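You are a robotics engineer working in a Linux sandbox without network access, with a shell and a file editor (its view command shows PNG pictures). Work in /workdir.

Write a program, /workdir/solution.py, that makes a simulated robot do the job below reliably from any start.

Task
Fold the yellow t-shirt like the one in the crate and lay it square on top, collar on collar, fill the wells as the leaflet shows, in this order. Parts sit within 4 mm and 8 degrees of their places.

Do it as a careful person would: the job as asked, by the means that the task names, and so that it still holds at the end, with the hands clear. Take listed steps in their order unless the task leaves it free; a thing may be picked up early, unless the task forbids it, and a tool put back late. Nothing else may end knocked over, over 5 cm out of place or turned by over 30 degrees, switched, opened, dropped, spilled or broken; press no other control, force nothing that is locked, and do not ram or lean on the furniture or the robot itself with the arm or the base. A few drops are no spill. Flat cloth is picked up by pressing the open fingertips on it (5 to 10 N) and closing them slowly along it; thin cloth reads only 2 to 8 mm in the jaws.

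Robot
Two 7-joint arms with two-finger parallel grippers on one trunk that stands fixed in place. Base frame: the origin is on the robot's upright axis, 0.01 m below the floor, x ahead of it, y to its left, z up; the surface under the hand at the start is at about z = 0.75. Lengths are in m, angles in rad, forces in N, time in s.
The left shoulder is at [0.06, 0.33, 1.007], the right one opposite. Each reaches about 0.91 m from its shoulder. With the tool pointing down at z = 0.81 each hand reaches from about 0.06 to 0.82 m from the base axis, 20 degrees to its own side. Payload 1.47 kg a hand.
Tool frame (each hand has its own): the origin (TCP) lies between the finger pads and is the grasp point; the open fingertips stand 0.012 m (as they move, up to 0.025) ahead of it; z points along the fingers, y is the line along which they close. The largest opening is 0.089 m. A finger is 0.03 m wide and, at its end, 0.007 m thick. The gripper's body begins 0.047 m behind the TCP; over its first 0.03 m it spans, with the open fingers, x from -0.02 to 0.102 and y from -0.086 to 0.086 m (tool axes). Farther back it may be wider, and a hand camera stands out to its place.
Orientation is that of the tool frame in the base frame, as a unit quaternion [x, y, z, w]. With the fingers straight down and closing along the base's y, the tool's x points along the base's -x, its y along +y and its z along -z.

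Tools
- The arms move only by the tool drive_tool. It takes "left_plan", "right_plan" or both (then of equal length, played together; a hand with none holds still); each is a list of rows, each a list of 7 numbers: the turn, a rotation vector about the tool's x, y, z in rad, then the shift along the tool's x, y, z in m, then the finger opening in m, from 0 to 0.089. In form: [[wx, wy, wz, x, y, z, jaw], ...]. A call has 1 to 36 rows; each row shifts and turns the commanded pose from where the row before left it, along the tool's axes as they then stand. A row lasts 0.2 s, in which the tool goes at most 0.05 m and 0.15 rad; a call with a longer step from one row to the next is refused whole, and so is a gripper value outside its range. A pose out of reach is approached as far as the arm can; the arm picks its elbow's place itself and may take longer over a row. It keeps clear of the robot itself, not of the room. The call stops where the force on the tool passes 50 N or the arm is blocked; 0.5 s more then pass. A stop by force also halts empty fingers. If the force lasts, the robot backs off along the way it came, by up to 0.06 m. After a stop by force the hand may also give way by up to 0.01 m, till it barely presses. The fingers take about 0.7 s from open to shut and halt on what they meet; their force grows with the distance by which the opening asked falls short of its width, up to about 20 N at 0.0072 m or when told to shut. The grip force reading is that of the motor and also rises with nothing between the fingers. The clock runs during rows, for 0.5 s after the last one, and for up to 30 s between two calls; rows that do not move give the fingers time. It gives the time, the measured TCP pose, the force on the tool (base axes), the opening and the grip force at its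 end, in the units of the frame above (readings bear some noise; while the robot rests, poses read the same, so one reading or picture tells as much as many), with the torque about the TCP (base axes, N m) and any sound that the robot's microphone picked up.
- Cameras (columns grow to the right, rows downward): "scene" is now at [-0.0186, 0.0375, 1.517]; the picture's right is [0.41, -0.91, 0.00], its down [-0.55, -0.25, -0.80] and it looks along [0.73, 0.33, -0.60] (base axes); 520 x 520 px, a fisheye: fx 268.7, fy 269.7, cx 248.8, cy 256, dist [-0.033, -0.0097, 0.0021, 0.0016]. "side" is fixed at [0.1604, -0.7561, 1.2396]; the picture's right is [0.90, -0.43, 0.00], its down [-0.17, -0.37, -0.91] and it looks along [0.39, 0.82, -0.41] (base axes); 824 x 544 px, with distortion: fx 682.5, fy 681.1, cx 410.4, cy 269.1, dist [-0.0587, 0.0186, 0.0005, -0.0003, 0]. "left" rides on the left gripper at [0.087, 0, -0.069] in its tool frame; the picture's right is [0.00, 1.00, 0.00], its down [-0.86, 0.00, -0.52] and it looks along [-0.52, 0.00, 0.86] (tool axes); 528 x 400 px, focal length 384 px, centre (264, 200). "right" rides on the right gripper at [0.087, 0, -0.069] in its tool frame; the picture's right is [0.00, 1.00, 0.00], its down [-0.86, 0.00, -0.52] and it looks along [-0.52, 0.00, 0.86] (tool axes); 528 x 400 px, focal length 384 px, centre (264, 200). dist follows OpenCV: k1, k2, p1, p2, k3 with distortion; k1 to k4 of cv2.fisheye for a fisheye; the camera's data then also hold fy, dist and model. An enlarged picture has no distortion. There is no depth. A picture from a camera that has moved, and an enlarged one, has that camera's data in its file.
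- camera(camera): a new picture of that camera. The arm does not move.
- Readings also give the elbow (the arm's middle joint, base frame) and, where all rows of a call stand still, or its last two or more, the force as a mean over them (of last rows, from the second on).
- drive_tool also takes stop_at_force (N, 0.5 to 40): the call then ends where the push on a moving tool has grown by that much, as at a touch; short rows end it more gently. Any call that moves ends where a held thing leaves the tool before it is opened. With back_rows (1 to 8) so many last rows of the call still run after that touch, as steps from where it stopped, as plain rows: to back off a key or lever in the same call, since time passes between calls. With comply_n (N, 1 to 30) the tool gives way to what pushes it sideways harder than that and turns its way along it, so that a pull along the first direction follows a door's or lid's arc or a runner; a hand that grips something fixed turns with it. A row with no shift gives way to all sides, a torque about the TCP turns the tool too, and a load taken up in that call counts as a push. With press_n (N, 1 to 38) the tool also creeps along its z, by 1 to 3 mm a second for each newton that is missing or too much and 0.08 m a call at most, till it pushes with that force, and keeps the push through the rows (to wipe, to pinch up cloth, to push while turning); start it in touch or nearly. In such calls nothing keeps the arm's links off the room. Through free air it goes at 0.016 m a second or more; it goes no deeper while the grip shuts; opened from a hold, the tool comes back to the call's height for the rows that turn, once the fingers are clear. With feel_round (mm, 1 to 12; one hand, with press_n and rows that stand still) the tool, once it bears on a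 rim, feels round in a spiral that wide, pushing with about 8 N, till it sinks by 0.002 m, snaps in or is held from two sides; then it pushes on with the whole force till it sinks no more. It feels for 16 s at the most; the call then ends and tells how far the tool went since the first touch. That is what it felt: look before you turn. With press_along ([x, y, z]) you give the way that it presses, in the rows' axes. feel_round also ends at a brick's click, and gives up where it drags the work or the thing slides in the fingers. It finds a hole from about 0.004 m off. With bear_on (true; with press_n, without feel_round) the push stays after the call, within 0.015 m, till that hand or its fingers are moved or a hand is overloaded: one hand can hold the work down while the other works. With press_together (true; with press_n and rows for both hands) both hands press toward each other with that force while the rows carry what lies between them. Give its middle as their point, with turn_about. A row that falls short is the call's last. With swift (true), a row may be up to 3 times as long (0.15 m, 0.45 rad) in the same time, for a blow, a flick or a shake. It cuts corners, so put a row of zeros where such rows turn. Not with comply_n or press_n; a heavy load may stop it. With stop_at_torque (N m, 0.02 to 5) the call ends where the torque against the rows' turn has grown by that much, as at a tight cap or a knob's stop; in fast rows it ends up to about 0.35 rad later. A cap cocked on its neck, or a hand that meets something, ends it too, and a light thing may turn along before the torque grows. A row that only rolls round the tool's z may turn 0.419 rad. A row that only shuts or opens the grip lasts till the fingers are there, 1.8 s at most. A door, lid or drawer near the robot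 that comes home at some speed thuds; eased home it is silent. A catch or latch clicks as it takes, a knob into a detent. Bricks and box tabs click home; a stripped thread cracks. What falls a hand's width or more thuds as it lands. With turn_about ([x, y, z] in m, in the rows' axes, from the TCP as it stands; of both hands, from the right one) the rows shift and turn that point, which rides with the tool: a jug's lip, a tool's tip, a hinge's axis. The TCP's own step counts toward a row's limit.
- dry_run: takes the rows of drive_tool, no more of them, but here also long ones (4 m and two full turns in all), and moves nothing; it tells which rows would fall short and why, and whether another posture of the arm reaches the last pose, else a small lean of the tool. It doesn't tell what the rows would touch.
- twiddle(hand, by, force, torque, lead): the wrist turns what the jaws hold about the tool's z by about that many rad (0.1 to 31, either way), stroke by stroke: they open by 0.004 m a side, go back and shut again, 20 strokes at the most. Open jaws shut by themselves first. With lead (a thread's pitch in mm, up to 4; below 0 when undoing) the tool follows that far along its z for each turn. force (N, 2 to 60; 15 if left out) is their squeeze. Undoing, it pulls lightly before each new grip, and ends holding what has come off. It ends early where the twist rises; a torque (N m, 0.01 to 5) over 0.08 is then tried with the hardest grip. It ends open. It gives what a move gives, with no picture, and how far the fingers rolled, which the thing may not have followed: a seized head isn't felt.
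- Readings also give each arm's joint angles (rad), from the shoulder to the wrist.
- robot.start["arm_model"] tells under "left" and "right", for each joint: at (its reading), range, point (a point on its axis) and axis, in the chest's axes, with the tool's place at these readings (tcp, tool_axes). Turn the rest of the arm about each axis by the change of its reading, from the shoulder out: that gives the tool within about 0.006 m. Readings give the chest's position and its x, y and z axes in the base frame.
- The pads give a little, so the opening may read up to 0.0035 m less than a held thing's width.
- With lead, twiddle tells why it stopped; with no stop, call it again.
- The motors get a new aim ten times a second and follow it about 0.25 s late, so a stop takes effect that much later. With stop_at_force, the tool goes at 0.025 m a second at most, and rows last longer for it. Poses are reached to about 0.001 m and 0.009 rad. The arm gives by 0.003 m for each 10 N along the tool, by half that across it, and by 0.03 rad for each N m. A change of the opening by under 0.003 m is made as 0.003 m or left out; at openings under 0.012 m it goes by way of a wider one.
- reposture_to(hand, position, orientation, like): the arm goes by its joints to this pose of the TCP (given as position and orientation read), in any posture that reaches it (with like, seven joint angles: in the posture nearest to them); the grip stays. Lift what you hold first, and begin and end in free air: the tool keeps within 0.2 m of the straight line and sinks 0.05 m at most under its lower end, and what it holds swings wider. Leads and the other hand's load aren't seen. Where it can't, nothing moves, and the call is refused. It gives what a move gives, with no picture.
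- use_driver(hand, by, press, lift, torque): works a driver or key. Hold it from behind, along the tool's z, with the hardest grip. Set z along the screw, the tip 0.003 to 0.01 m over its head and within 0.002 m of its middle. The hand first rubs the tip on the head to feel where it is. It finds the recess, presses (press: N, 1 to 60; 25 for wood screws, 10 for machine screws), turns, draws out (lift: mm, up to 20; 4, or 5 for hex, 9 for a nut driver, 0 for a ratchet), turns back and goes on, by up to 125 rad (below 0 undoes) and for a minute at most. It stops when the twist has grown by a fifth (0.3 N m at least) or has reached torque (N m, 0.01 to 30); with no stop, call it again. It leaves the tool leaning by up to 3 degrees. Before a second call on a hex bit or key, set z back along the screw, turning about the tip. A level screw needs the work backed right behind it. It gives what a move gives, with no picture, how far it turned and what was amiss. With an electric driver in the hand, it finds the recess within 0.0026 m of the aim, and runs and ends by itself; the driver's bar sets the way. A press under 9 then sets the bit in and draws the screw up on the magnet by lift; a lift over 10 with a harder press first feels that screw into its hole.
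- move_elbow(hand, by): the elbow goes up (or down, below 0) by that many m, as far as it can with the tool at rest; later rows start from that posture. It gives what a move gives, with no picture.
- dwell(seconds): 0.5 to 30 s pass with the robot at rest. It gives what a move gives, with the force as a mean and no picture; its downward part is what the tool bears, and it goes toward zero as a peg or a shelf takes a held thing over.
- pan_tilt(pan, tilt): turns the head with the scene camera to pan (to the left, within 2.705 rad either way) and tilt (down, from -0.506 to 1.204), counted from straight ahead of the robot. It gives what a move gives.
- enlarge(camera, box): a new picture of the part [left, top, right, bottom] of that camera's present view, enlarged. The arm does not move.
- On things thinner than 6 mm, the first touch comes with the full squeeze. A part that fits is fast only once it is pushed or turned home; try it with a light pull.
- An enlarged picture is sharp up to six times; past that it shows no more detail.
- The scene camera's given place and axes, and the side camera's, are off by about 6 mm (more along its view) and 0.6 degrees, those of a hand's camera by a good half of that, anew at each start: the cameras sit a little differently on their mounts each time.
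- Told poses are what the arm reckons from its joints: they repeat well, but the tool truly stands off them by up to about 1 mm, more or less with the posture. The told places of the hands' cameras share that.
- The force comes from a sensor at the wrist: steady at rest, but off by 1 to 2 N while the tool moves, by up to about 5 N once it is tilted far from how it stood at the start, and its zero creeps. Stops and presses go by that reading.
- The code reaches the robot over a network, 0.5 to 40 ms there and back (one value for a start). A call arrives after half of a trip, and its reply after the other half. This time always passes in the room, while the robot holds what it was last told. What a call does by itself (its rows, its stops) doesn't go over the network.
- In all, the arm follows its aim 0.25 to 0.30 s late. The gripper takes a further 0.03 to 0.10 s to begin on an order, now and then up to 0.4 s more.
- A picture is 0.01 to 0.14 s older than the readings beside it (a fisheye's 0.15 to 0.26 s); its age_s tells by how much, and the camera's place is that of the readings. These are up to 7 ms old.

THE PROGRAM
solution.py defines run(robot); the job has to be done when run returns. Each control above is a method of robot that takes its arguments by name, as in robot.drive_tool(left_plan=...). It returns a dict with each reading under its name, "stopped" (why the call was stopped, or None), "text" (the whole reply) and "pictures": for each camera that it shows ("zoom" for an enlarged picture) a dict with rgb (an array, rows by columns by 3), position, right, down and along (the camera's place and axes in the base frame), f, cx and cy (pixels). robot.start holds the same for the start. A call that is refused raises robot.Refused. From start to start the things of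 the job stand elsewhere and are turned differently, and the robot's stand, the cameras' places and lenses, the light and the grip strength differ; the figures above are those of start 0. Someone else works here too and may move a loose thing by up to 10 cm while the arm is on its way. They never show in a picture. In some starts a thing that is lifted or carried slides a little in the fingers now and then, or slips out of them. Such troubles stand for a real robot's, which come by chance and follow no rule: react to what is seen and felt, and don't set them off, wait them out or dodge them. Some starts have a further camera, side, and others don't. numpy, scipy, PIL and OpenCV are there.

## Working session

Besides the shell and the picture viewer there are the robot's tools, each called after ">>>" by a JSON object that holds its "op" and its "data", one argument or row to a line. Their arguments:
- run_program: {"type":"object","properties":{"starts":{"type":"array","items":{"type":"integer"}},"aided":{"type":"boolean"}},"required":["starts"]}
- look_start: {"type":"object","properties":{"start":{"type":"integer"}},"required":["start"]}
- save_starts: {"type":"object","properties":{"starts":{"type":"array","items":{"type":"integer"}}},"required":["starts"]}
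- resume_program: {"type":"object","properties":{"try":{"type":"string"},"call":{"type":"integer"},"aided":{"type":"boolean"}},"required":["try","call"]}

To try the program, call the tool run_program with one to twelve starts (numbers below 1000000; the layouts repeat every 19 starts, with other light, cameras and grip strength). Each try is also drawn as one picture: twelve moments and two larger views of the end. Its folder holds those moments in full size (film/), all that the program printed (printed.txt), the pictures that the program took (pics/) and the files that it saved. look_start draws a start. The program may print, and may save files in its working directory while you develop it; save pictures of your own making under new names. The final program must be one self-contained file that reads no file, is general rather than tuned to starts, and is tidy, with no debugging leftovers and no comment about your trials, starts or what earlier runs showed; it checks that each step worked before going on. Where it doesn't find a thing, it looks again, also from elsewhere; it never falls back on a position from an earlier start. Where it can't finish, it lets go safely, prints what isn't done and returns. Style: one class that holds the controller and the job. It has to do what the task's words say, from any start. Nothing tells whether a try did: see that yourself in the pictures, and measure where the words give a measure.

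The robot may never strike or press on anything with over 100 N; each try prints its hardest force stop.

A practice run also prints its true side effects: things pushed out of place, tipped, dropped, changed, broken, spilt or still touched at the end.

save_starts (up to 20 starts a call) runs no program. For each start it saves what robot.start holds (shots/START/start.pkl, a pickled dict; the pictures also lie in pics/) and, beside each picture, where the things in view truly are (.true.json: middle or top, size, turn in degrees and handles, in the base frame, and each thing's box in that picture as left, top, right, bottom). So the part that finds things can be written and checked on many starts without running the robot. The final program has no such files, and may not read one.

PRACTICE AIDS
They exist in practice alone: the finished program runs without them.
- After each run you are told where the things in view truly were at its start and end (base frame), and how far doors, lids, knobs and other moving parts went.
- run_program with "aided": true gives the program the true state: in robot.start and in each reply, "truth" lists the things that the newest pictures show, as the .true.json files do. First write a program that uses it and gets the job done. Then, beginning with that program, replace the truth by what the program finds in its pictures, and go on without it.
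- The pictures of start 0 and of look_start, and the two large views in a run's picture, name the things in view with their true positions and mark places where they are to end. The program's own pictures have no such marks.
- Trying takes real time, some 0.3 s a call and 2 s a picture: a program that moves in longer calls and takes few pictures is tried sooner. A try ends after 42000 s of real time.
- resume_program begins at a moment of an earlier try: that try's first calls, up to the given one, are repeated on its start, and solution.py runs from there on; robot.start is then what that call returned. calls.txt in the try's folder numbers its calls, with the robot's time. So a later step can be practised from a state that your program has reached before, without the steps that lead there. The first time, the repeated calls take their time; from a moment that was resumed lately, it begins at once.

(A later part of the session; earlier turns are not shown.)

```bash
cd /workdir && cat src/20_see.py src/22_cal.py src/24_fit.py
```

```text
    # ------------------------------------------------------------------ finding the bench, the crate and the parts

    def find_crate(self, shots, guess, span, turn, cell):
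        levels = {RIM: outline(CRATE, CRATE_INSIDE), STRIP: outline(*(part.well for part in PARTS.values()))}
        return next(self.matches(shots, levels, guess, span, np.arange(-turn, turn + 1e-6, 8 * cell), cell))

    def search(self):
        """Look round with both hands until the crate shows. Gives its rough frame."""
        for h, bearings in (('right', (0.3, -0.3)), ('left', (-0.4, 0.1)), ('right', (0.8, -0.9)), ('left', (0.7, -0.9))):
            for bearing in bearings:
                middle = self.shoulder(h)[:2] + 0.64 * ray(bearing)
                frame, score = self.find_crate([self.look(h, middle, 0.64, slant=0.3)], at(middle, 0.0), 0.35, 1.1, 0.003)
                if 0.17 < score < 0.4:
                    frame, score = self.find_crate([self.look(h, frame[:2], 0.6, slant=0.2)], frame, 0.1, 0.3, 0.003)
                if score > 0.3:
                    return frame
            self.park(h)
        raise RuntimeError('the crate is nowhere in sight')

    def find_front_edge(self, shots):
        """A frame on the bench's front edge, with x across it."""
        along = np.arange(-0.45, 0.45, 0.003)
        line = np.stack([0 * along, along], -1), 0 * along
        return next(self.matches(shots, {0.0: line}, np.zeros(3), (0.07, 0.002), np.arange(-0.1, 0.1, 0.004), 0.002))

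    def rebase(self, frame, z=0.0):
        self.origin = self.origin + self.axes.apply(at(frame[:2], z))
        self.axes = self.axes * Rotation.from_euler('z', frame[2])

    def survey(self):
        """Find the crate, calibrate both hand cameras and set the bench frame."""
        self.park(*HANDS)
        crate = self.search()
        self.rebase(at(outward(crate, [-0.28, CRATE[3] / 2]), crate[2]))
        self.park(*HANDS)
        shots, heights = [], []
        for h in HANDS:
            aim = np.array([0.16, np.clip(self.shoulder(h)[1], -0.27, 0.3)])
            views = [self.look(h, aim + offset, *view) for offset, *view in (
                ((0, 0), 0.58, 0, 0), ((0, 0.13), 0.45, 1.4, 0.1), ((0, 0), 0.3, 1.4, 0),
                ((0.1, 0), 0.45, 0, 0.45), ((0, 0), 0.3, -1.4, 0), ((0, -0.13), 0.45, -1.4, 0.1))]
            heights.append(self.calibrate(h, views, aim))
            shots += views
            self.park(h)
        self.rebase(np.zeros(3), np.mean(heights))
        edge, score = self.find_front_edge(shots)
        if score < 0.25:
            raise RuntimeError("the bench's edge does not show")
        self.rebase(edge)
        self.crate = np.array([0.28, -CRATE[3] / 2, 0.0])
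        self.locate_crate()

    def locate_crate(self):
        h = self.nearer(self.crate)
        for turn, span in ((0.0, 0.12), (0.7, 0.3), (-0.7, 0.3)):
            shot = self.look(h, self.crate[:2] - [0.03, 0], 0.55, turn)
            frame, score = self.find_crate([shot], self.crate, span, 0.5, 0.003)
            if score > 0.25:
                self.crate = self.find_crate([shot], frame, 0.012, 0.024, 0.001)[0]
                return
        raise RuntimeError('the crate is no longer in sight')

    def take_stock(self):
        """See which parts sit in their wells, find the others, and stand up again any that has fallen."""
        self.done = [name for name in self.done if name not in PARTS or self.sits(name)]
        self.parts, shots = {name: self.well(name) for name in PARTS if name in self.done}, []
        for x, ys in ((0.1, (-0.45, -0.25, -0.05, 0.15)), (0.32, (-0.52, -0.36, -0.2, -0.04)), (0.2, (0.15, 0.35, 0.55)),
                      (0.04, (-0.55, -0.35, -0.15, 0.05))):
            if len(self.parts) < len(PARTS):
                shots += [self.look(self.nearer((x, y)), (x, y), 0.45, slant=0.4) for y in ys]
                for name in set(PARTS) - set(self.parts):
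                    frame = self.find_standing(name, shots[-len(ys):], [x + 0.06, np.mean(ys)], (0.2, np.ptp(ys) / 2 + 0.15))
                    if frame is not None and beyond(self.crate, CRATE[2:], frame[:2]) > 0:
                        self.parts[name] = frame
        for name in PARTS:
            if name not in self.parts:
                self.recover(name, *self.find_fallen(name, shots))

    def find_fallen(self, name, shots):
        """Look closely at the places where pictures show a part's colours. Gives its middle and its turn."""
        fits, enough = [(0.0,)], 0.08 if len(PARTS[name].size) == 1 else 0.2
        for place in islice(self.sightings(name, shots), 12):
            views = [self.look(self.nearer(place), place[:2], 0.31, 0.0, slant, place[2], around)
                     for slant, around in ((0.75, 0), (0.15, 0.55), (-0.3, 0), (0.15, -0.55))]
            fits.append(self.fit_part(name, views, self.fit_part(name, views, place)[1]))
            self.note('FALLEN', name, place, *fits[-1][:2], fits[-1][2].apply(UP))
            if fits[-1][0] > enough + 0.1:
                break
        score, *pose = max(fits, key=lambda fit: fit[0])
        if score < enough:
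            raise RuntimeError('the %s is nowhere in sight' % name)
        return pose

    def triangulate(self, shots, pixels, valid, slack):
        """Where features (pixels per picture) lie, and by what angles their lines of sight miss them."""
        eyes, lines = map(np.array, zip(*(self.sight(s, p) for s, p in zip(shots, pixels))))
        eyes = eyes + slack
        across = (np.eye(3) - lines[..., None] * lines[..., None, :]) * valid[..., None, None]
        points = np.linalg.solve(across.sum(0), np.einsum('snij,sj->ni', across, eyes)[..., None])[..., 0]
        away = points - eyes[:, None]
        return points, np.einsum('snij,snj->sni', across, away / norm(away)[..., None])[valid]

    def calibrate(self, h, shots, middle):
        """Work out how a hand's camera sits on its mount. Gives the height at which it sees the bench top."""
        cell = 0.0012
        XY = grid(middle - 0.3, middle + 0.3, cell)
        maps, seen = [], []
        for shot in shots:
            grey = np.log(self.sample(shot, shot['rgb'], at(XY, 0.01)).sum(-1, dtype=np.float32) + 30)
            grey = cv2.GaussianBlur(grey, (0, 0), 1.0) - cv2.GaussianBlur(grey, (0, 0), 5)
            grey /= np.sqrt(cv2.GaussianBlur(grey ** 2, (0, 0), 8)) + 0.01
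            maps.append(np.clip(128 + 50 * grey, 0, 255).astype(np.uint8))
            seen.append(cv2.erode((self.sample(shot, self.unhidden(shot), at(XY, 0.01)) > 0.99).astype(np.uint8), disc(16)))
        first = cv2.goodFeaturesToTrack(maps[0], 700, 0.02, 10, mask=seen[0], blockSize=11)
        tracks, valid = [], []
        for image, shown in zip(maps, seen):
            there, found, error = cv2.calcOpticalFlowPyrLK(maps[0], image, first, None, winSize=(23, 23), maxLevel=2)
            back = cv2.calcOpticalFlowPyrLK(image, maps[0], there, None, winSize=(23, 23), maxLevel=2)[0]
            shown = cv2.remap(shown, there, None, cv2.INTER_NEAREST)
            valid.append(((found > 0) & (shown > 0) & (error < 22) & (norm(back - first) < 0.4))[:, 0])
            tracks.append(XY[0, 0] + cell * there[:, 0, ::-1])
        keep = np.sum(valid, 0) >= 3
        if keep.sum() < 25:
            raise RuntimeError('the %s camera shows too little detail' % h)
        valid = np.array(valid)[:, keep]
        pixels = [self.project(shot, at(track[keep], 0.01)) for shot, track in zip(shots, tracks)]
        scatter = np.array([0.003, 0.003, 0.007] + [0.006] * 3 + [0.0008] * 3 * len(shots))

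        def scene(x):
            self.mount[h], slack = np.split(x * scatter, [6])
            return self.triangulate(shots, pixels, valid, slack.reshape(-1, 3))

        best = least_squares(lambda x: np.append(scene(x)[1] / 0.0007, x), 0 * scatter, loss='soft_l1', f_scale=1.5).x
        heights = scene(best)[0][:, 2]
        crowd = (abs(heights - heights[:, None]) < 0.002).sum(1)
        lowest = heights[crowd > 0.5 * crowd.max()].min()
        return np.median(heights[abs(heights - lowest - 0.001) < 0.004])

    def edge_map(self, shots, XY, z):
        """The edges that the pictures show at height z, as vectors at twice their angle."""
        total, count = 0.0, 0.0
        for shot in shots:
            image = cv2.GaussianBlur(shot['rgb'].astype(np.float32), (0, 0), 0.5)
            image = cv2.GaussianBlur(np.log(self.sample(shot, image, at(XY, z)) + 25), (0, 0), 0.7)
            edge = ((np.gradient(image, axis=0) + 1j * np.gradient(image, axis=1)) ** 2).mean(-1)
            seen = cv2.erode(self.sample(shot, self.unhidden(shot), at(XY, z)), disc(3)) > 0.99
            total = total + seen * edge / (abs(edge) + 0.06 * np.sqrt(abs(edge)) + 1e-9)
            count = count + seen
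        return np.dstack([total.real, total.imag]).astype(np.float32) / np.maximum(count, 1, dtype=np.float32)[..., None]

    def matches(self, shots, levels, guess, span, turns=(0.0,), cell=0.001):
        """Frames near guess in which outlines, {height: outline}, lie on edges, best first, with scores up to 1."""
        extent = int(max(norm(points).max() for points, _ in levels.values()) / cell) + 2
        reach = (extent + 4) * cell + np.asarray(span)
        XY = grid(guess[:2] - reach, guess[:2] + reach, cell)
        levels = [(self.edge_map(shots, XY, z), *shape) for z, shape in levels.items()]

        def everywhere(turn, edges, points, normals):
            kernel = np.zeros((2 * extent + 1, 2 * extent + 1, 2), np.float32)
            index = np.round(outward(np.array([extent, extent, turn]), points / cell)).astype(int)
            np.add.at(kernel, tuple(index.T), ray(2 * (normals + turn)) / len(points))
            return sum(cv2.filter2D(edges[..., k], -1, kernel[..., k], borderType=cv2.BORDER_CONSTANT) for k in (0, 1))

        def around(places, turn, edges, points, normals):
            index = (places[:, None] + outward(np.array([0, 0, turn]), points) - XY[0, 0]) / cell
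            found = cv2.remap(edges, index[..., ::-1].astype(np.float32), None, cv2.INTER_CUBIC)
            return (found * ray(2 * (normals + turn))).sum(-1).mean(-1)

        table = np.array([np.mean([everywhere(guess[2] + turn, *level) for level in levels], 0) for turn in turns])
        table[:, (abs(XY - guess[:2]) > span).any(-1)] = -1
        while table.max() > -1:
            k, i, j = np.unravel_index(table.argmax(), table.shape)
            table[:, norm(XY - XY[i, j]) < 0.012] = -1
            places = XY[i, j] + grid([-1.5, -1.5], [1.6, 1.6], 0.15).reshape(-1, 2) * cell
            fine = guess[2] + turns[k] + (np.linspace(-1, 1, 15) * (turns[1] - turns[0]) if len(turns) > 1 else np.zeros(1))
            scores = np.array([np.mean([around(places, turn, *level) for level in levels], 0) for turn in fine])
            k, i = np.unravel_index(scores.argmax(), scores.shape)
            yield np.array([*places[i], fine[k]]), scores.max()

    def tops(self, name, shots, near, span, base=0.0):
        """Frames in which the pictures show the top of a part standing at height base, best first, with their scores."""
        part = PARTS[name]
        turns = np.arange(0, np.pi, 0.1) if len(part.size) > 1 else (0.0,)
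        return self.matches(shots, {base + part.height: outline((0, 0, *part.top))}, at(near[:2], 0.0), span, turns)

    def find_top(self, name, shots, near, base=0.0):
        frame, score = next(self.tops(name, shots, near, 0.02, base))
        self.note('top', name, score)
        return frame if score > 0.4 else None

    def layers(self, name, shots):
        """Each picture with what tells a part in it: brightness, what is not hidden, and the masks of its colours."""
        return [(shot, cv2.GaussianBlur(np.dstack([np.log(shot['rgb'] + np.float32(25)), self.unhidden(shot),
                                                   *map(colours(shot['rgb']).get, LEAVES | PARTS[name].bands)]), (0, 0), 0.7))
                for shot in shots]

    def likeness(self, name, layers, middles, turns, blur):
        """How well a part in each of many poses fits the edges and the colours of the pictures."""
        part, axes, tally = PARTS[name], turns.as_matrix(), 0.0
        ring, normals, top, _ = (a[::2] for size in (part.size, part.top) for a in outline((0, 0, *size)))
        posts, half = ring if len(part.size) == 1 else np.sign(ring) * part.size / 2, part.height / 2
        for shot, image in layers:
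            def seen(points):
                return self.sample(shot, image, middles[:, None] + points @ axes.swapaxes(1, 2))

            eye = (self.camera(shot)[0] - middles)[:, None] @ axes
            facing = np.maximum(((eye[..., :2] - ring) * ray(normals)).sum(-1) / norm(eye), 0)
            aside = (eye[..., 0] * posts[:, 1] - eye[..., 1] * posts[:, 0]) / norm(eye[..., :2] - posts)
            sides = at(posts[np.stack([aside.argmin(1), aside.argmax(1)] * 12, 1)], np.linspace(-0.9, 0.6, 24) * half)
            edge = np.concatenate([sides, at(ring, -half) + 0 * eye, at(top, half) + 0 * eye], 1)
            shown = np.concatenate([facing >= 0, (facing > 0) | (eye[..., 2] < -half), (facing > 0) | (eye[..., 2] > half)], 1)
            across = np.cross(edge - eye, np.concatenate([[UP] * 24, *[at(ray(normals + np.pi / 2), 0.0)] * 2]))
            outer, inner = (seen(edge + side * blur * across / norm(across)[..., None]) for side in (1, -1))
            terms = [(1 - 0.25 / (0.25 + norm((outer - inner)[..., :3])), shown * (outer[..., 3] * inner[..., 3] > 0.98))]
            for k, band in enumerate((LEAVES | part.bands).values()):
                wall = seen(at(np.tile(ring, (5, 1)), np.linspace(*band, 5).repeat(24) * part.height - half))
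                terms.append((wall[..., 4 + k], wall[..., 3] * np.tile(facing, 5)))
            tally = tally + np.array([((value * weight).sum(1), weight.sum(1) + 0.5) for value, weight in terms])
        edges, leaves, *tints = tally[:, 0] / tally[:, 1]
        enough = np.minimum(tally[0, 1] / 100, 1)
        return enough * edges ** 3 * (1 + leaves) * np.exp(np.log(np.add(tints, 0.03)).mean(0))

    def find_standing(self, name, shots, near, span):
        """The frame in which the pictures show a part standing on the bench, or None."""
        frames, scores = map(np.array, zip(*islice(self.tops(name, shots, near, span), 12)))
        scores *= self.likeness(name, self.layers(name, shots), at(frames[:, :2], PARTS[name].height / 2),
                                Rotation.from_rotvec(frames[:, 2:] * UP), 0.003)
        return frames[scores.argmax()] if scores.max() > (0.02 if len(PARTS[name].size) == 1 else 0.06) else None

    def fit_part(self, name, shots, near):
        """How well a part fits the pictures near a point, however it lies, with its middle and its turn."""
        layers, chance, found = self.layers(name, shots), np.random.default_rng(0), {}
        for tipped in (0.0, 0.9, np.pi / 2):
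            middles = near + chance.normal(0, [0.008, 0.008, 0.015], (1000, 3))
            turns = Rotation.from_euler('zxz', chance.normal([0, tipped, 0], [9, 0.15, 9], (1000, 3)))
            for spread in np.geomspace(0.005, 0.0004, 16):
                scores = self.likeness(name, layers, middles, turns, 0.0015 + spread) * (turns.apply(UP)[:, 2] > -0.6)
                best = np.argsort(-scores)[:30].repeat(8)
                found[tipped] = scores[best[0]], middles[best[0]], turns[best[0]]
                flips = Rotation.from_euler('zx', np.pi * (chance.random((len(best), 2)) < 0.1) * [0.5, 1])
                middles = middles[best] + chance.normal(0, 0.8 * spread, (len(best), 3))
                turns = turns[best] * flips * Rotation.from_rotvec(chance.normal(0, 30 * spread, (len(best), 3)))
        return max(found.values(), key=lambda fit: fit[0])

    def sightings(self, name, shots):
        """Points over the bench at which all pictures that show them have a part's colours, likeliest first."""
        XY = grid([0.0, -0.62], [0.5, 0.7], 0.007)
        places = np.concatenate([at(XY, z) for z in np.arange(0.02, 0.1, 0.01)])
        total, count = 0.0, 0.0
        for shot in shots:
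            masks = colours(cv2.GaussianBlur(shot['rgb'], (0, 0), 1.0))
            spread = 0.015 * shot['f'] / self.camera(shot)[0][2]
            tint = np.mean([np.log(cv2.GaussianBlur(masks[colour].astype(np.float32), (0, 0), spread) + 0.001) for colour in PARTS[name].bands], 0)
            seen = self.sample(shot, self.unhidden(shot), places) > 0.99
            total, count = total + seen * self.sample(shot, tint, places), count + seen
        tint = np.where(count > 1, np.exp(total / np.maximum(count, 1)), 0.0).ravel()
        places, least = places.reshape(-1, 3), max(0.015, 0.3 * tint.max())
        while tint.max() > least:
            yield places[tint.argmax()]
            tint[norm(places - places[tint.argmax()]) < 0.05] = 0
```

```bash
cd /workdir && cat src/30_parts.py src/60_job.py
```

```text
    # ------------------------------------------------------------------ handling the parts and the crate

    def well(self, name):
        return at(outward(self.crate, PARTS[name].well[:2]), self.crate[2])

    def pile(self):
        return at(outward(self.crate, PILE[:2]), self.crate[2])

    def obstacles(self, but=None):
        """Frame, footprint and height of what stands on the bench."""
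        things = [(self.crate, CRATE[2:], RIM), (self.pile(), np.add(PILE[2:], 0.02), PILE_TOP + 0.035 * ('shirt' in self.done))]
        if self.cloth is not None and but != 'shirt':
            things.append((*self.box(self.bench[self.cloth]), 0.08))
        return things + [(frame, PARTS[name].size, PARTS[name].height + FLOOR * (name in self.done))
                         for name, frame in self.parts.items() if name != but]

    def clearance(self, way, things):
        """The least distance between the gripper at a way point and the bench or these obstacles."""
        p, R, jaw = way
        hull = [(x, side * (jaw / 2 + y), z) for x in (-0.016, 0, 0.016) for side in (1, -1)
                for y, z in ((0, self.tip(jaw)), (0.008, self.tip(jaw)), (0.014, 0), (0.024, -0.022), (0.041, -0.047))]
        hull += [(x, y, z) for y in (-0.04, 0, 0.04)
                 for x, z in ((-0.02, -0.047), (0.04, -0.047), (0.102, -0.047), (0.115, -0.075), (-0.04, -0.08), (-0.045, -0.12))]
        hull = p + R.apply(hull)
        return np.min([hull[:, 2]] + [np.maximum(beyond(frame, size, hull[:, :2]), hull[:, 2] - top) for frame, size, top in things])

    def grip_way(self, name, xy, base, yaw, lean, play):
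        """The way point that has the fingers round the upper end of a part standing at xy."""
        part = PARTS[name]
        R = tool(yaw, lean)
        pads = self.tips_at(xy, base + max(part.height - 0.04, 0.029), R, part.size[-1])[0] + R.apply(UP * 0.006)
        return at(xy, pads[2]) - R.apply(UP * 0.006), R, min(part.size[-1] + play, WIDE)

    def plan_grip(self, name, goal, base):
        """The hand, the lean, and the tool's headings at a part and at its goal that suit best."""
        plans, things = [], self.obstacles(name)
        for h in HANDS:
            for lean in np.arange(0, 1.1, 0.1):
                ends = []
                for frame, z, play in ((self.parts[name], 0.0, 0.022), (goal, base, 0.01)):
                    options = [(9.0, 0.0)]
                    for yaw in frame[2] + np.arange(0, 6.28, np.pi / (1 if len(PARTS[name].size) > 1 else 12)):
                        turn = abs(wrap(yaw - self.bearing(h, frame)))
                        way = self.grip_way(name, frame[:2], z, yaw, lean, play)
                        if turn < 2.3 and self.stretch(h, *way[:2]) < WRIST_REACH - 0.008:
                            options.append((0.1 * turn + 150 * max(0.0, (0.001 if z else 0.008) - self.clearance(way, things)), yaw))
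                    ends.append(min(options))
                plans.append((ends[0][0] + ends[1][0] + lean + self.distance(h, goal), h, lean, ends[0][1], ends[1][1]))
        if min(plans)[0] > 4:
            raise RuntimeError('there is no way to grip the ' + name)
        return min(plans)[1:]

    def close_views(self, h, xy, z):
        return [self.look(h, xy, 0.27, turn, 0.25, z) for turn in (1.2, -1.2)]

    def pick(self, name, h, yaw, lean):
        """Close a hand on a part, after a last look from just above it."""
        frame = self.parts[name]
        p, R, jaw = self.grip_way(name, frame[:2], 0.0, yaw, lean, 0.022)
        self.travel({h: (p + UP * 0.1, R, WIDE)})
        again = self.find_top(name, [self.picture(h)], frame)
        if again is None or norm(again[:2] - frame[:2]) > 0.005:
            raise RuntimeError('the %s is not where it was' % name)
        self.grasp(name, h, p, R, PARTS[name].size[-1])

    def grasp(self, name, h, p, R, width):
        self.go(h, (p + UP * 0.045, R, width + 0.022))
        if self.go(h, (p, R, width + 0.022), stop_at_force=4) or not self.arrived(h, (p, R)):
            raise RuntimeError('the fingers do not get round the ' + name)
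        self.go(h, (p, R, width + 0.006), (p, R, width - 0.005), rest=1)
        self.note('grip', name, h, R.apply(UP), self.width(h), self.last[h + '_grip_force'])
        if abs(self.width(h) - width) > 0.004:
            raise RuntimeError('the %s is not in the fingers' % name)
        self.holding.add(h)

    def route(self, name, start, goal):
        """Points, with heights, that take a part to its goal as low as may be."""
        vias = np.vstack([grid([0.03, -0.53], [0.42, 0.64], 0.02).reshape(-1, 2), (start + goal) / 2])
        share = np.linspace(0, 1, 60)[:, None, None]
        path = np.concatenate([start + share * (vias - start), vias + share * (goal - vias)])
        room = norm(PARTS[name].size) / 2 + 0.015
        tops = np.max([top * (beyond(frame, size, path) < room) for frame, size, top in self.obstacles(name)], 0)
        best = np.argmin(8 * tops.max(0) + norm(vias - start) + norm(vias - goal) + 0.01 * norm(vias - vias[-1]))
        path, tops = path[:, best], tops[:, best]
        steps = np.unique(np.cumsum(norm(np.diff(path, axis=0))) // 0.02, return_index=True)[1]
        return at(path, (tops - 2 * norm(path - path[:, None])).max(1) + 0.013)[[*steps, -1]]

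    def carry(self, name, h, goal, yaws, lean, higher=0.0):
        start = self.parts[name][:2]
        path = self.route(name, start, goal[:2])
        ends = (self.bearing(h, xy) + wrap(yaw - self.bearing(h, xy)) for xy, yaw in zip((start, goal), yaws))
        self.go(h, *(self.grip_way(name, p[:2], p[2] + higher, yaw, lean, -0.005) for p, yaw in zip(path, np.linspace(*ends, len(path)))), step=0.03)

    def seat(self, name, h, goal, yaw, lean):
        """Lower the held part into its well; where it meets the edge, try again a little to the side."""
        def way(offset, z):
            return self.grip_way(name, goal[:2] + offset, z, yaw, lean, -0.005)

        def height():
            return self.pose(h)[0][2] - way(0, 0.0)[0][2]

        rings = [0.0014 * ring * ray(yaw + np.pi * (i // 2 / (3 * ring) + i % 2 + 1)) for ring in (1, 2) for i in range(6 * ring)]
        jams = 0
        for offset in [np.zeros(2)] + rings:
            self.go(h, way(offset, STRIP + 0.006), rest=1)
            if not self.go(h, way(offset, STRIP - 0.007), step=0.0012, stop_at_force=2.5) or height() < STRIP - 0.004:
                self.go(h, way(offset, FLOOR - 0.003), step=0.002, stop_at_force=7)
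                self.note('seated', offset, height(), self.last[h + '_wrist_force'])
                if height() < STRIP - 0.009:
                    return True
                jams += 1
            blocked = height() > STRIP + 0.003
            self.note('rim', offset, height())
            self.go(h, way(offset, max(height(), STRIP) + 0.006))
            if blocked or jams == 3:
                break
        return False

    def release(self, h, play):
        self.holding.discard(h)
        self.go(h, self.shifted(h, 0, min(self.width(h) + play, WIDE)), rest=1)
        self.go(h, self.shifted(h, UP * 0.06), step=0.03)

    def set_down(self, name, h, goal, way):
        p, R, jaw = way
        self.go(h, (p + UP * 0.018, R, jaw), step=0.03)
        self.go(h, (p - UP * 0.005, R, jaw), step=0.002, stop_at_force=3)
        self.parts[name] = goal
        self.release(h, 0.014)

    def awkwardness(self, h, way, things):
        """How badly a way point suits an arm, for its reach, the turn of its wrist and the room round the gripper."""
        p, R, _ = way
        ahead = (p - R.apply(UP * WRIST) - self.shoulder(h))[:2] @ ray(self.bearing(h, p))
        turn = abs(self.yaw_of(h, p, R) - self.bearing(h, p))
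        short = self.stretch(h, p, R) - WRIST_REACH + 0.01, 0.18 - ahead, turn - 2.7, 0.002 - self.clearance(way, things)
        return 150 * np.maximum(short, 0).sum() + 0.03 * turn ** 2 + 1 + R.apply(UP)[2] + abs(R.apply([0, 1, 0])[2])

    def recover(self, name, middle, turn):
        """Take a part from however it lies or stands, turn it upright and set it on a free spot."""
        part, things = PARTS[name], self.obstacles(name)
        self.parts[name] = at(middle[:2], heading(turn.apply([1, 0, 0])))
        foot, upright = middle - UP * part.height / 2, turn.apply(UP)[2] > 0.99
        if upright and foot[2] < 0.006 and beyond(self.crate, CRATE[2:], foot[:2]) > 0:
            return
        if upright and norm(foot - at(self.well(name)[:2], FLOOR)) < 0.004:
            return self.done.append(name)
        goal, plans = self.free_spot(name), []
        for h, lean in product(HANDS, np.arange(-0.7, 1.25, 0.1)):
            def way(middle, turn, yaw, jaw):
                R = turn * tool(yaw, lean)
                return middle + turn.apply(UP * max(part.height / 2 - 0.03, 0.004)) - R.apply(UP * 0.006), R, jaw

            puts = [way(at(goal[:2], part.height / 2), Rotation.identity(), self.bearing(h, goal) + yaw, part.size[0] + 0.014)
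                    for yaw in np.arange(-2.4, 2.5, 0.3)]
            cost, put = min(((self.awkwardness(h, put, things), put) for put in puts), key=lambda option: option[0])
            for k, lift in product(range(48) if len(part.size) == 1 else (0, 12, 24, 36), (0, 0.005, 0.01)):
                width = part.size[0 if k % 24 else -1]
                p, R, jaw = way(middle + UP * lift, turn, k * np.pi / 24, width + 0.022)
                if R.apply(UP)[2] < -0.3:
                    plans.append((cost + 40 * lift + self.awkwardness(h, (p, R, jaw), things), h, p, R, put[1], width))
        cost, h, p, R, S, width = min(plans, key=lambda plan: plan[0])
        self.note('RECOVER', cost, h, R.apply(UP), S.apply(UP), goal)
        if cost > 3:
            raise RuntimeError('there is no way to grip the ' + name)
        self.travel({h: (p + UP * 0.1, R, WIDE)})
        self.grasp(name, h, p, R, width)
        self.go(h, self.shifted(h, UP * 0.09), step=0.02)
        q = at(goal[:2], part.height / 2) + (S * R.inv()).apply(p - middle)
        self.travel({h: (q + UP * 0.03, S, self.jaw[h])})
        self.set_down(name, h, goal, (q, S, self.jaw[h]))

    def intrusion(self, name, points):
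        """How far a part standing at these points reaches into the room that the shirt and the crate need."""
        rooms = [(np.array([0.3, self.line + 0.06, 0.0]), (0.8, 0.88))]
        for a, b in zip(self.berths, self.berths[1:]):
            rooms += [(frame, np.add(CRATE[2:], 0.016)) for frame in np.linspace(a, b, 4)[1:] if norm(a - b) > 0]
        return norm(PARTS[name].size) / 2 - np.min([beyond(frame, size, points) for frame, size in rooms], 0)

    def free_spot(self, name):
        """A place on the bench for a part, clear of everything."""
        spots = grid([0.05, -0.53], [0.36, 0.74], 0.01).reshape(-1, 2)
        room = np.min([beyond(frame, size, spots) for frame, size, _ in self.obstacles(name)], 0)
        cost = norm(spots - self.parts[name][:2]) - 30 * np.minimum(room, 0.062)
        cost += 100 * np.maximum(self.intrusion(name, spots), -0.01) if self.berths else 0.0
        cost += 10 * np.min([[max(0.78, self.distance(h, spot), self.distance(h, self.parts[name])) for spot in spots] for h in HANDS], 0)
        return at(spots[cost.argmin()], 0.0)

    def move_part(self, name, goal=None):
        """One attempt to take a part to a place on the bench or, without one, into its well."""
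        base = FLOOR if goal is None else 0.0
        h = self.plan_grip(name, self.well(name) if base else goal, base)[0]
        if base:
            goal = self.locate_well(name, h)
        frame = self.find_top(name, self.close_views(h, self.parts[name][:2], PARTS[name].height), self.parts[name])
        if frame is None:
            raise RuntimeError('the %s is not where it was' % name)
        self.parts[name] = frame
        h, lean, *yaws = self.plan_grip(name, goal, base)
        self.pick(name, h, yaws[0], lean)
        self.carry(name, h, goal, yaws, lean)
        if not base:
            return self.set_down(name, h, goal, self.grip_way(name, goal[:2], 0.0, yaws[1], lean, -0.005))
        if not self.seat(name, h, goal, yaws[1], lean):
            self.parts[name] = goal
            self.carry(name, h, frame, yaws[::-1], lean, 0.02)
            self.set_down(name, h, frame, self.grip_way(name, frame[:2], 0.0, yaws[0], lean, -0.005))
            raise RuntimeError('the %s does not go into its well' % name)
        self.release(h, 0.011)

    def locate_well(self, name, h):
        for _ in range(2):
            shots = [self.look(h, self.well(name)[:2], 0.3, turn, 0.0, STRIP) for turn in (1.2, -1.2)]
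            empty = [other for other in PARTS if other not in self.done][:2]
            wells = outline(*((*np.subtract(PARTS[other].well[:2], PARTS[name].well[:2]), *PARTS[other].well[2:]) for other in empty))
            frame, score = next(self.matches(shots, {STRIP: wells}, self.well(name), 0.01, cell=0.0007))
            self.note('well', name, frame - self.well(name), score)
            if score > 0.35:
                self.crate = self.crate + frame - self.well(name)
                return frame
            self.locate_crate()
        raise RuntimeError('the well of the %s does not show' % name)

    def sits(self, name):
        """Whether a part is seen to stand on the floor of its well."""
        well = self.well(name)
        shots = [self.look(self.nearer(well), well[:2], 0.27, turn, slant, FLOOR + PARTS[name].height) for turn, slant in ((0.6, 0), (0, 0.6))]
        frame = self.find_top(name, shots, well, FLOOR)
        self.note('sits', name, None if frame is None else frame - well)
        return frame is not None and norm(frame[:2] - well[:2]) < 0.005

    def wall_grip(self, h, x, frames):
        """Way points that have a hand on the crate's left wall with the crate in each of these frames, or None."""
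        for lean in np.arange(0, 1.0, 0.05):
            ways = [self.tips_at(outward(frame, [x, (CRATE[3] + CRATE_INSIDE[3]) / 4]), 0.013, tool(frame[2], lean), 0.0) for frame in frames]
            if max(self.stretch(h, *way[:2]) for way in ways) < WRIST_REACH - 0.008:
                return ways
        return None

    def crate_grip(self, goal):
        """The hand on the wall, and way points from where the crate is toward a goal, as far as the hands reach."""
        hole, far = PARTS['coffee tin'].well, norm(goal[:2] - self.crate[:2])
        for share in np.arange(1, min(0.9, 0.03 / far), -0.1):
            frames = self.crate, self.crate + share * (goal - self.crate)
            ways = dict(left=self.wall_grip('left', hole[0], frames),
                        right=[self.tips_at(outward(frame, hole[:2]), 0.014, tool(frame[2]), 0.026) for frame in frames])
            if ways['left'] and max(self.stretch('right', *way[:2]) for way in ways['right']) < WRIST_REACH:
                return 'left', ways
        for h in HANDS:
            ways = self.wall_grip(h, 0.0, (self.crate, self.crate + min(1.0, 0.07 / far) * (goal - self.crate)))
            if ways:
                return h, {h: ways}
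        raise RuntimeError('the crate is out of reach')

    def slide_crate(self, goal):
        """Slide the crate to a frame, with one hand on its wall and the fingers of the other in a well."""
        for _ in range(5):
            if norm(self.crate[:2] - goal[:2]) < 0.012:
                return
            h, ways = self.crate_grip(goal)
            self.travel({k: (w[0][0] + UP * 0.035, w[0][1], 0.024 if k == h else 0.014) for k, w in ways.items()})
            if self.move({k: [(*w[0][:2], self.jaw[k])] for k, w in ways.items()}, 0.004, stop_at_force=5):
                raise RuntimeError('the fingers do not get a hold on the crate')
            self.move({k: w[:1] for k, w in ways.items()}, rest=1)
            if not 0.004 < self.width(h) < 0.012:
                raise RuntimeError("the crate's wall is not in the fingers")
            stuck = self.move({k: w[1:] for k, w in ways.items()}, stop_at_force=18)
            self.note('slid', stuck, [self.last[k + '_wrist_force'] for k in ways])
            self.move({k: [self.shifted(k, UP * z, 0.022) for z in (0, 0, 0.05)] for k in ways}, 0.03)
            self.crate = self.crate + at((self.pose(h)[0] - ways[h][0][0])[:2], 0.0)
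            self.locate_crate()
            if stuck:
                break
        raise RuntimeError('the crate does not slide')

    # ------------------------------------------------------------------ the job

    def withdraw(self):
        """Put down whatever is still held, open the hands and take them out of the way."""
        laden = [h for h in HANDS if h in self.holding and self.width(h) > self.jaw[h] + 0.0006][:1]
        for h in set(HANDS) - self.parked - set(laden):
            self.release(h, 0.014)
            self.park(h)
        for h in laden:
            tips = self.fingertips(h)
            if self.jaw[h] == 0 and (tips[2] > 0.03 or tips[0] < 0):
                stops = (tips[:2], 0.55), ((0.22, self.line - 0.1), 0.55), ((0.2, self.line + 0.1 * SIDE[h]), 0.05)
                self.go(h, *(self.over(h, xy, z, self.yaw(h)) for xy, z in stops), slack=np.inf)
            self.holding.discard(h)
            self.go(h, self.shifted(h, -UP * max(0.0, self.fingertips(h)[2] - 0.02)), stop_at_force=3, slack=np.inf)
            self.release(h, 0.014)
            self.park(h)

    def persist(self, step, *arguments, tries=4):
        """Do a step; where it goes wrong, withdraw, look at everything anew and try it again."""
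        for attempt in range(tries):
            try:
                if attempt:
                    self.withdraw()
                    if self.line is not None:
                        self.locate_crate()
                        self.take_stock()
                return step(*arguments)
            except (RuntimeError, self.robot.Refused) as trouble:
                if attempt == tries - 1:
                    raise
                print('Trying again:', trouble)
                self.trouble()

    def plan_bench(self):
        """Choose where to spread and halve the shirt, and where to have the crate meanwhile, for both hands to reach.
        The berths are the crate's frames in turn: as found, out of the shirt's way, on its way, and taking the shirt."""
        def slid(x, y):
            return at(outward(self.crate, [x, y]), self.crate[2])

        def cost(plan):
            x, y, line = plan
            short = [self.distance(h, outward(slid(x, y), [0.115, PILE[1] + SIDE[h] * 0.075])) - 0.89 for h in HANDS]
            short += [self.distance('right', (self.draw_depth(line) + 0.41, line - 0.075)) - 0.845, wall + y + 0.17 - line]
            return 20 * np.maximum(short, 0).sum() + 0.1 * (y != aside) + 0.3 * (y + abs(line - self.line)) + 0.2 * (x < 0) - 2 * x

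        wall, shifts = self.crate[1] + CRATE[3] / 2, np.arange(0, -0.205, -0.01)
        far = np.array([self.distance('right', (0.25, wall + shift + 0.22)) for shift in shifts])
        aside = 0.0 if far[0] < 0.89 else shifts[np.argmin(abs(far - 0.84))]
        self.line = np.clip(self.shoulder('left')[1] - 0.13, wall + aside + 0.31, wall + aside + 0.4)
        x, y, self.fold_line = min(product((0, -0.04, -0.08), aside + np.arange(0, 0.27, 0.02),
                                           self.line + np.arange(-0.14, 0.11, 0.02)), key=cost)
        self.berths = [slid(0, 0), slid(0, aside), slid(0, y), slid(x, y)]
        self.note('PLAN', aside, x, y, self.line, self.fold_line, cost((x, y, self.fold_line)))

    def make_room(self):
        """Move aside the parts that are in the way, and the crate if need be."""
        self.observe((0.22, self.berths[0][1] + 0.6))
        if not self.parts:
            self.take_stock()
        for name in sorted(self.parts, key=lambda name: self.parts[name][1]):
            if self.intrusion(name, self.parts[name][:2]) > 0:
                self.move_part(name, self.free_spot(name))
        self.slide_crate(self.berths[1])

    def pack_shirt(self):
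        self.fold_sides(self.unfold())
        self.fold_in_half()
        self.locate_crate()
        for berth in self.berths[2:]:
            self.persist(self.slide_crate, berth)
        self.lay_on_pile()
        self.note('OVER', self.overhang())
        self.end()
        self.done.append('shirt')

    def fill_wells(self):
        for name in PARTS:
            if name not in self.done:
                self.move_part(name)
                self.done.append(name)
                self.parts[name] = self.well(name)
                if not self.sits(name):
                    raise RuntimeError('the %s does not sit in its well' % name)

    def work(self):
        self.persist(self.survey, tries=3)
        self.plan_bench()
        self.persist(self.make_room, tries=8)
        self.persist(self.pack_shirt, tries=self.V.get('tries', 4))
        for berth in self.berths[2], self.berths[0]:
            self.persist(self.slide_crate, berth)
        self.berths = []
        self.persist(self.fill_wells, tries=14)

    def run(self):
        for step in self.work, self.withdraw:
            try:
                step()
            except (RuntimeError, self.robot.Refused) as trouble:
                print('Stopped:', trouble)
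        missing = [name for name in ('shirt', *PARTS) if name not in self.done]
        print('Not packed: ' + ', '.join(missing) if missing else 'The crate is packed.')
```

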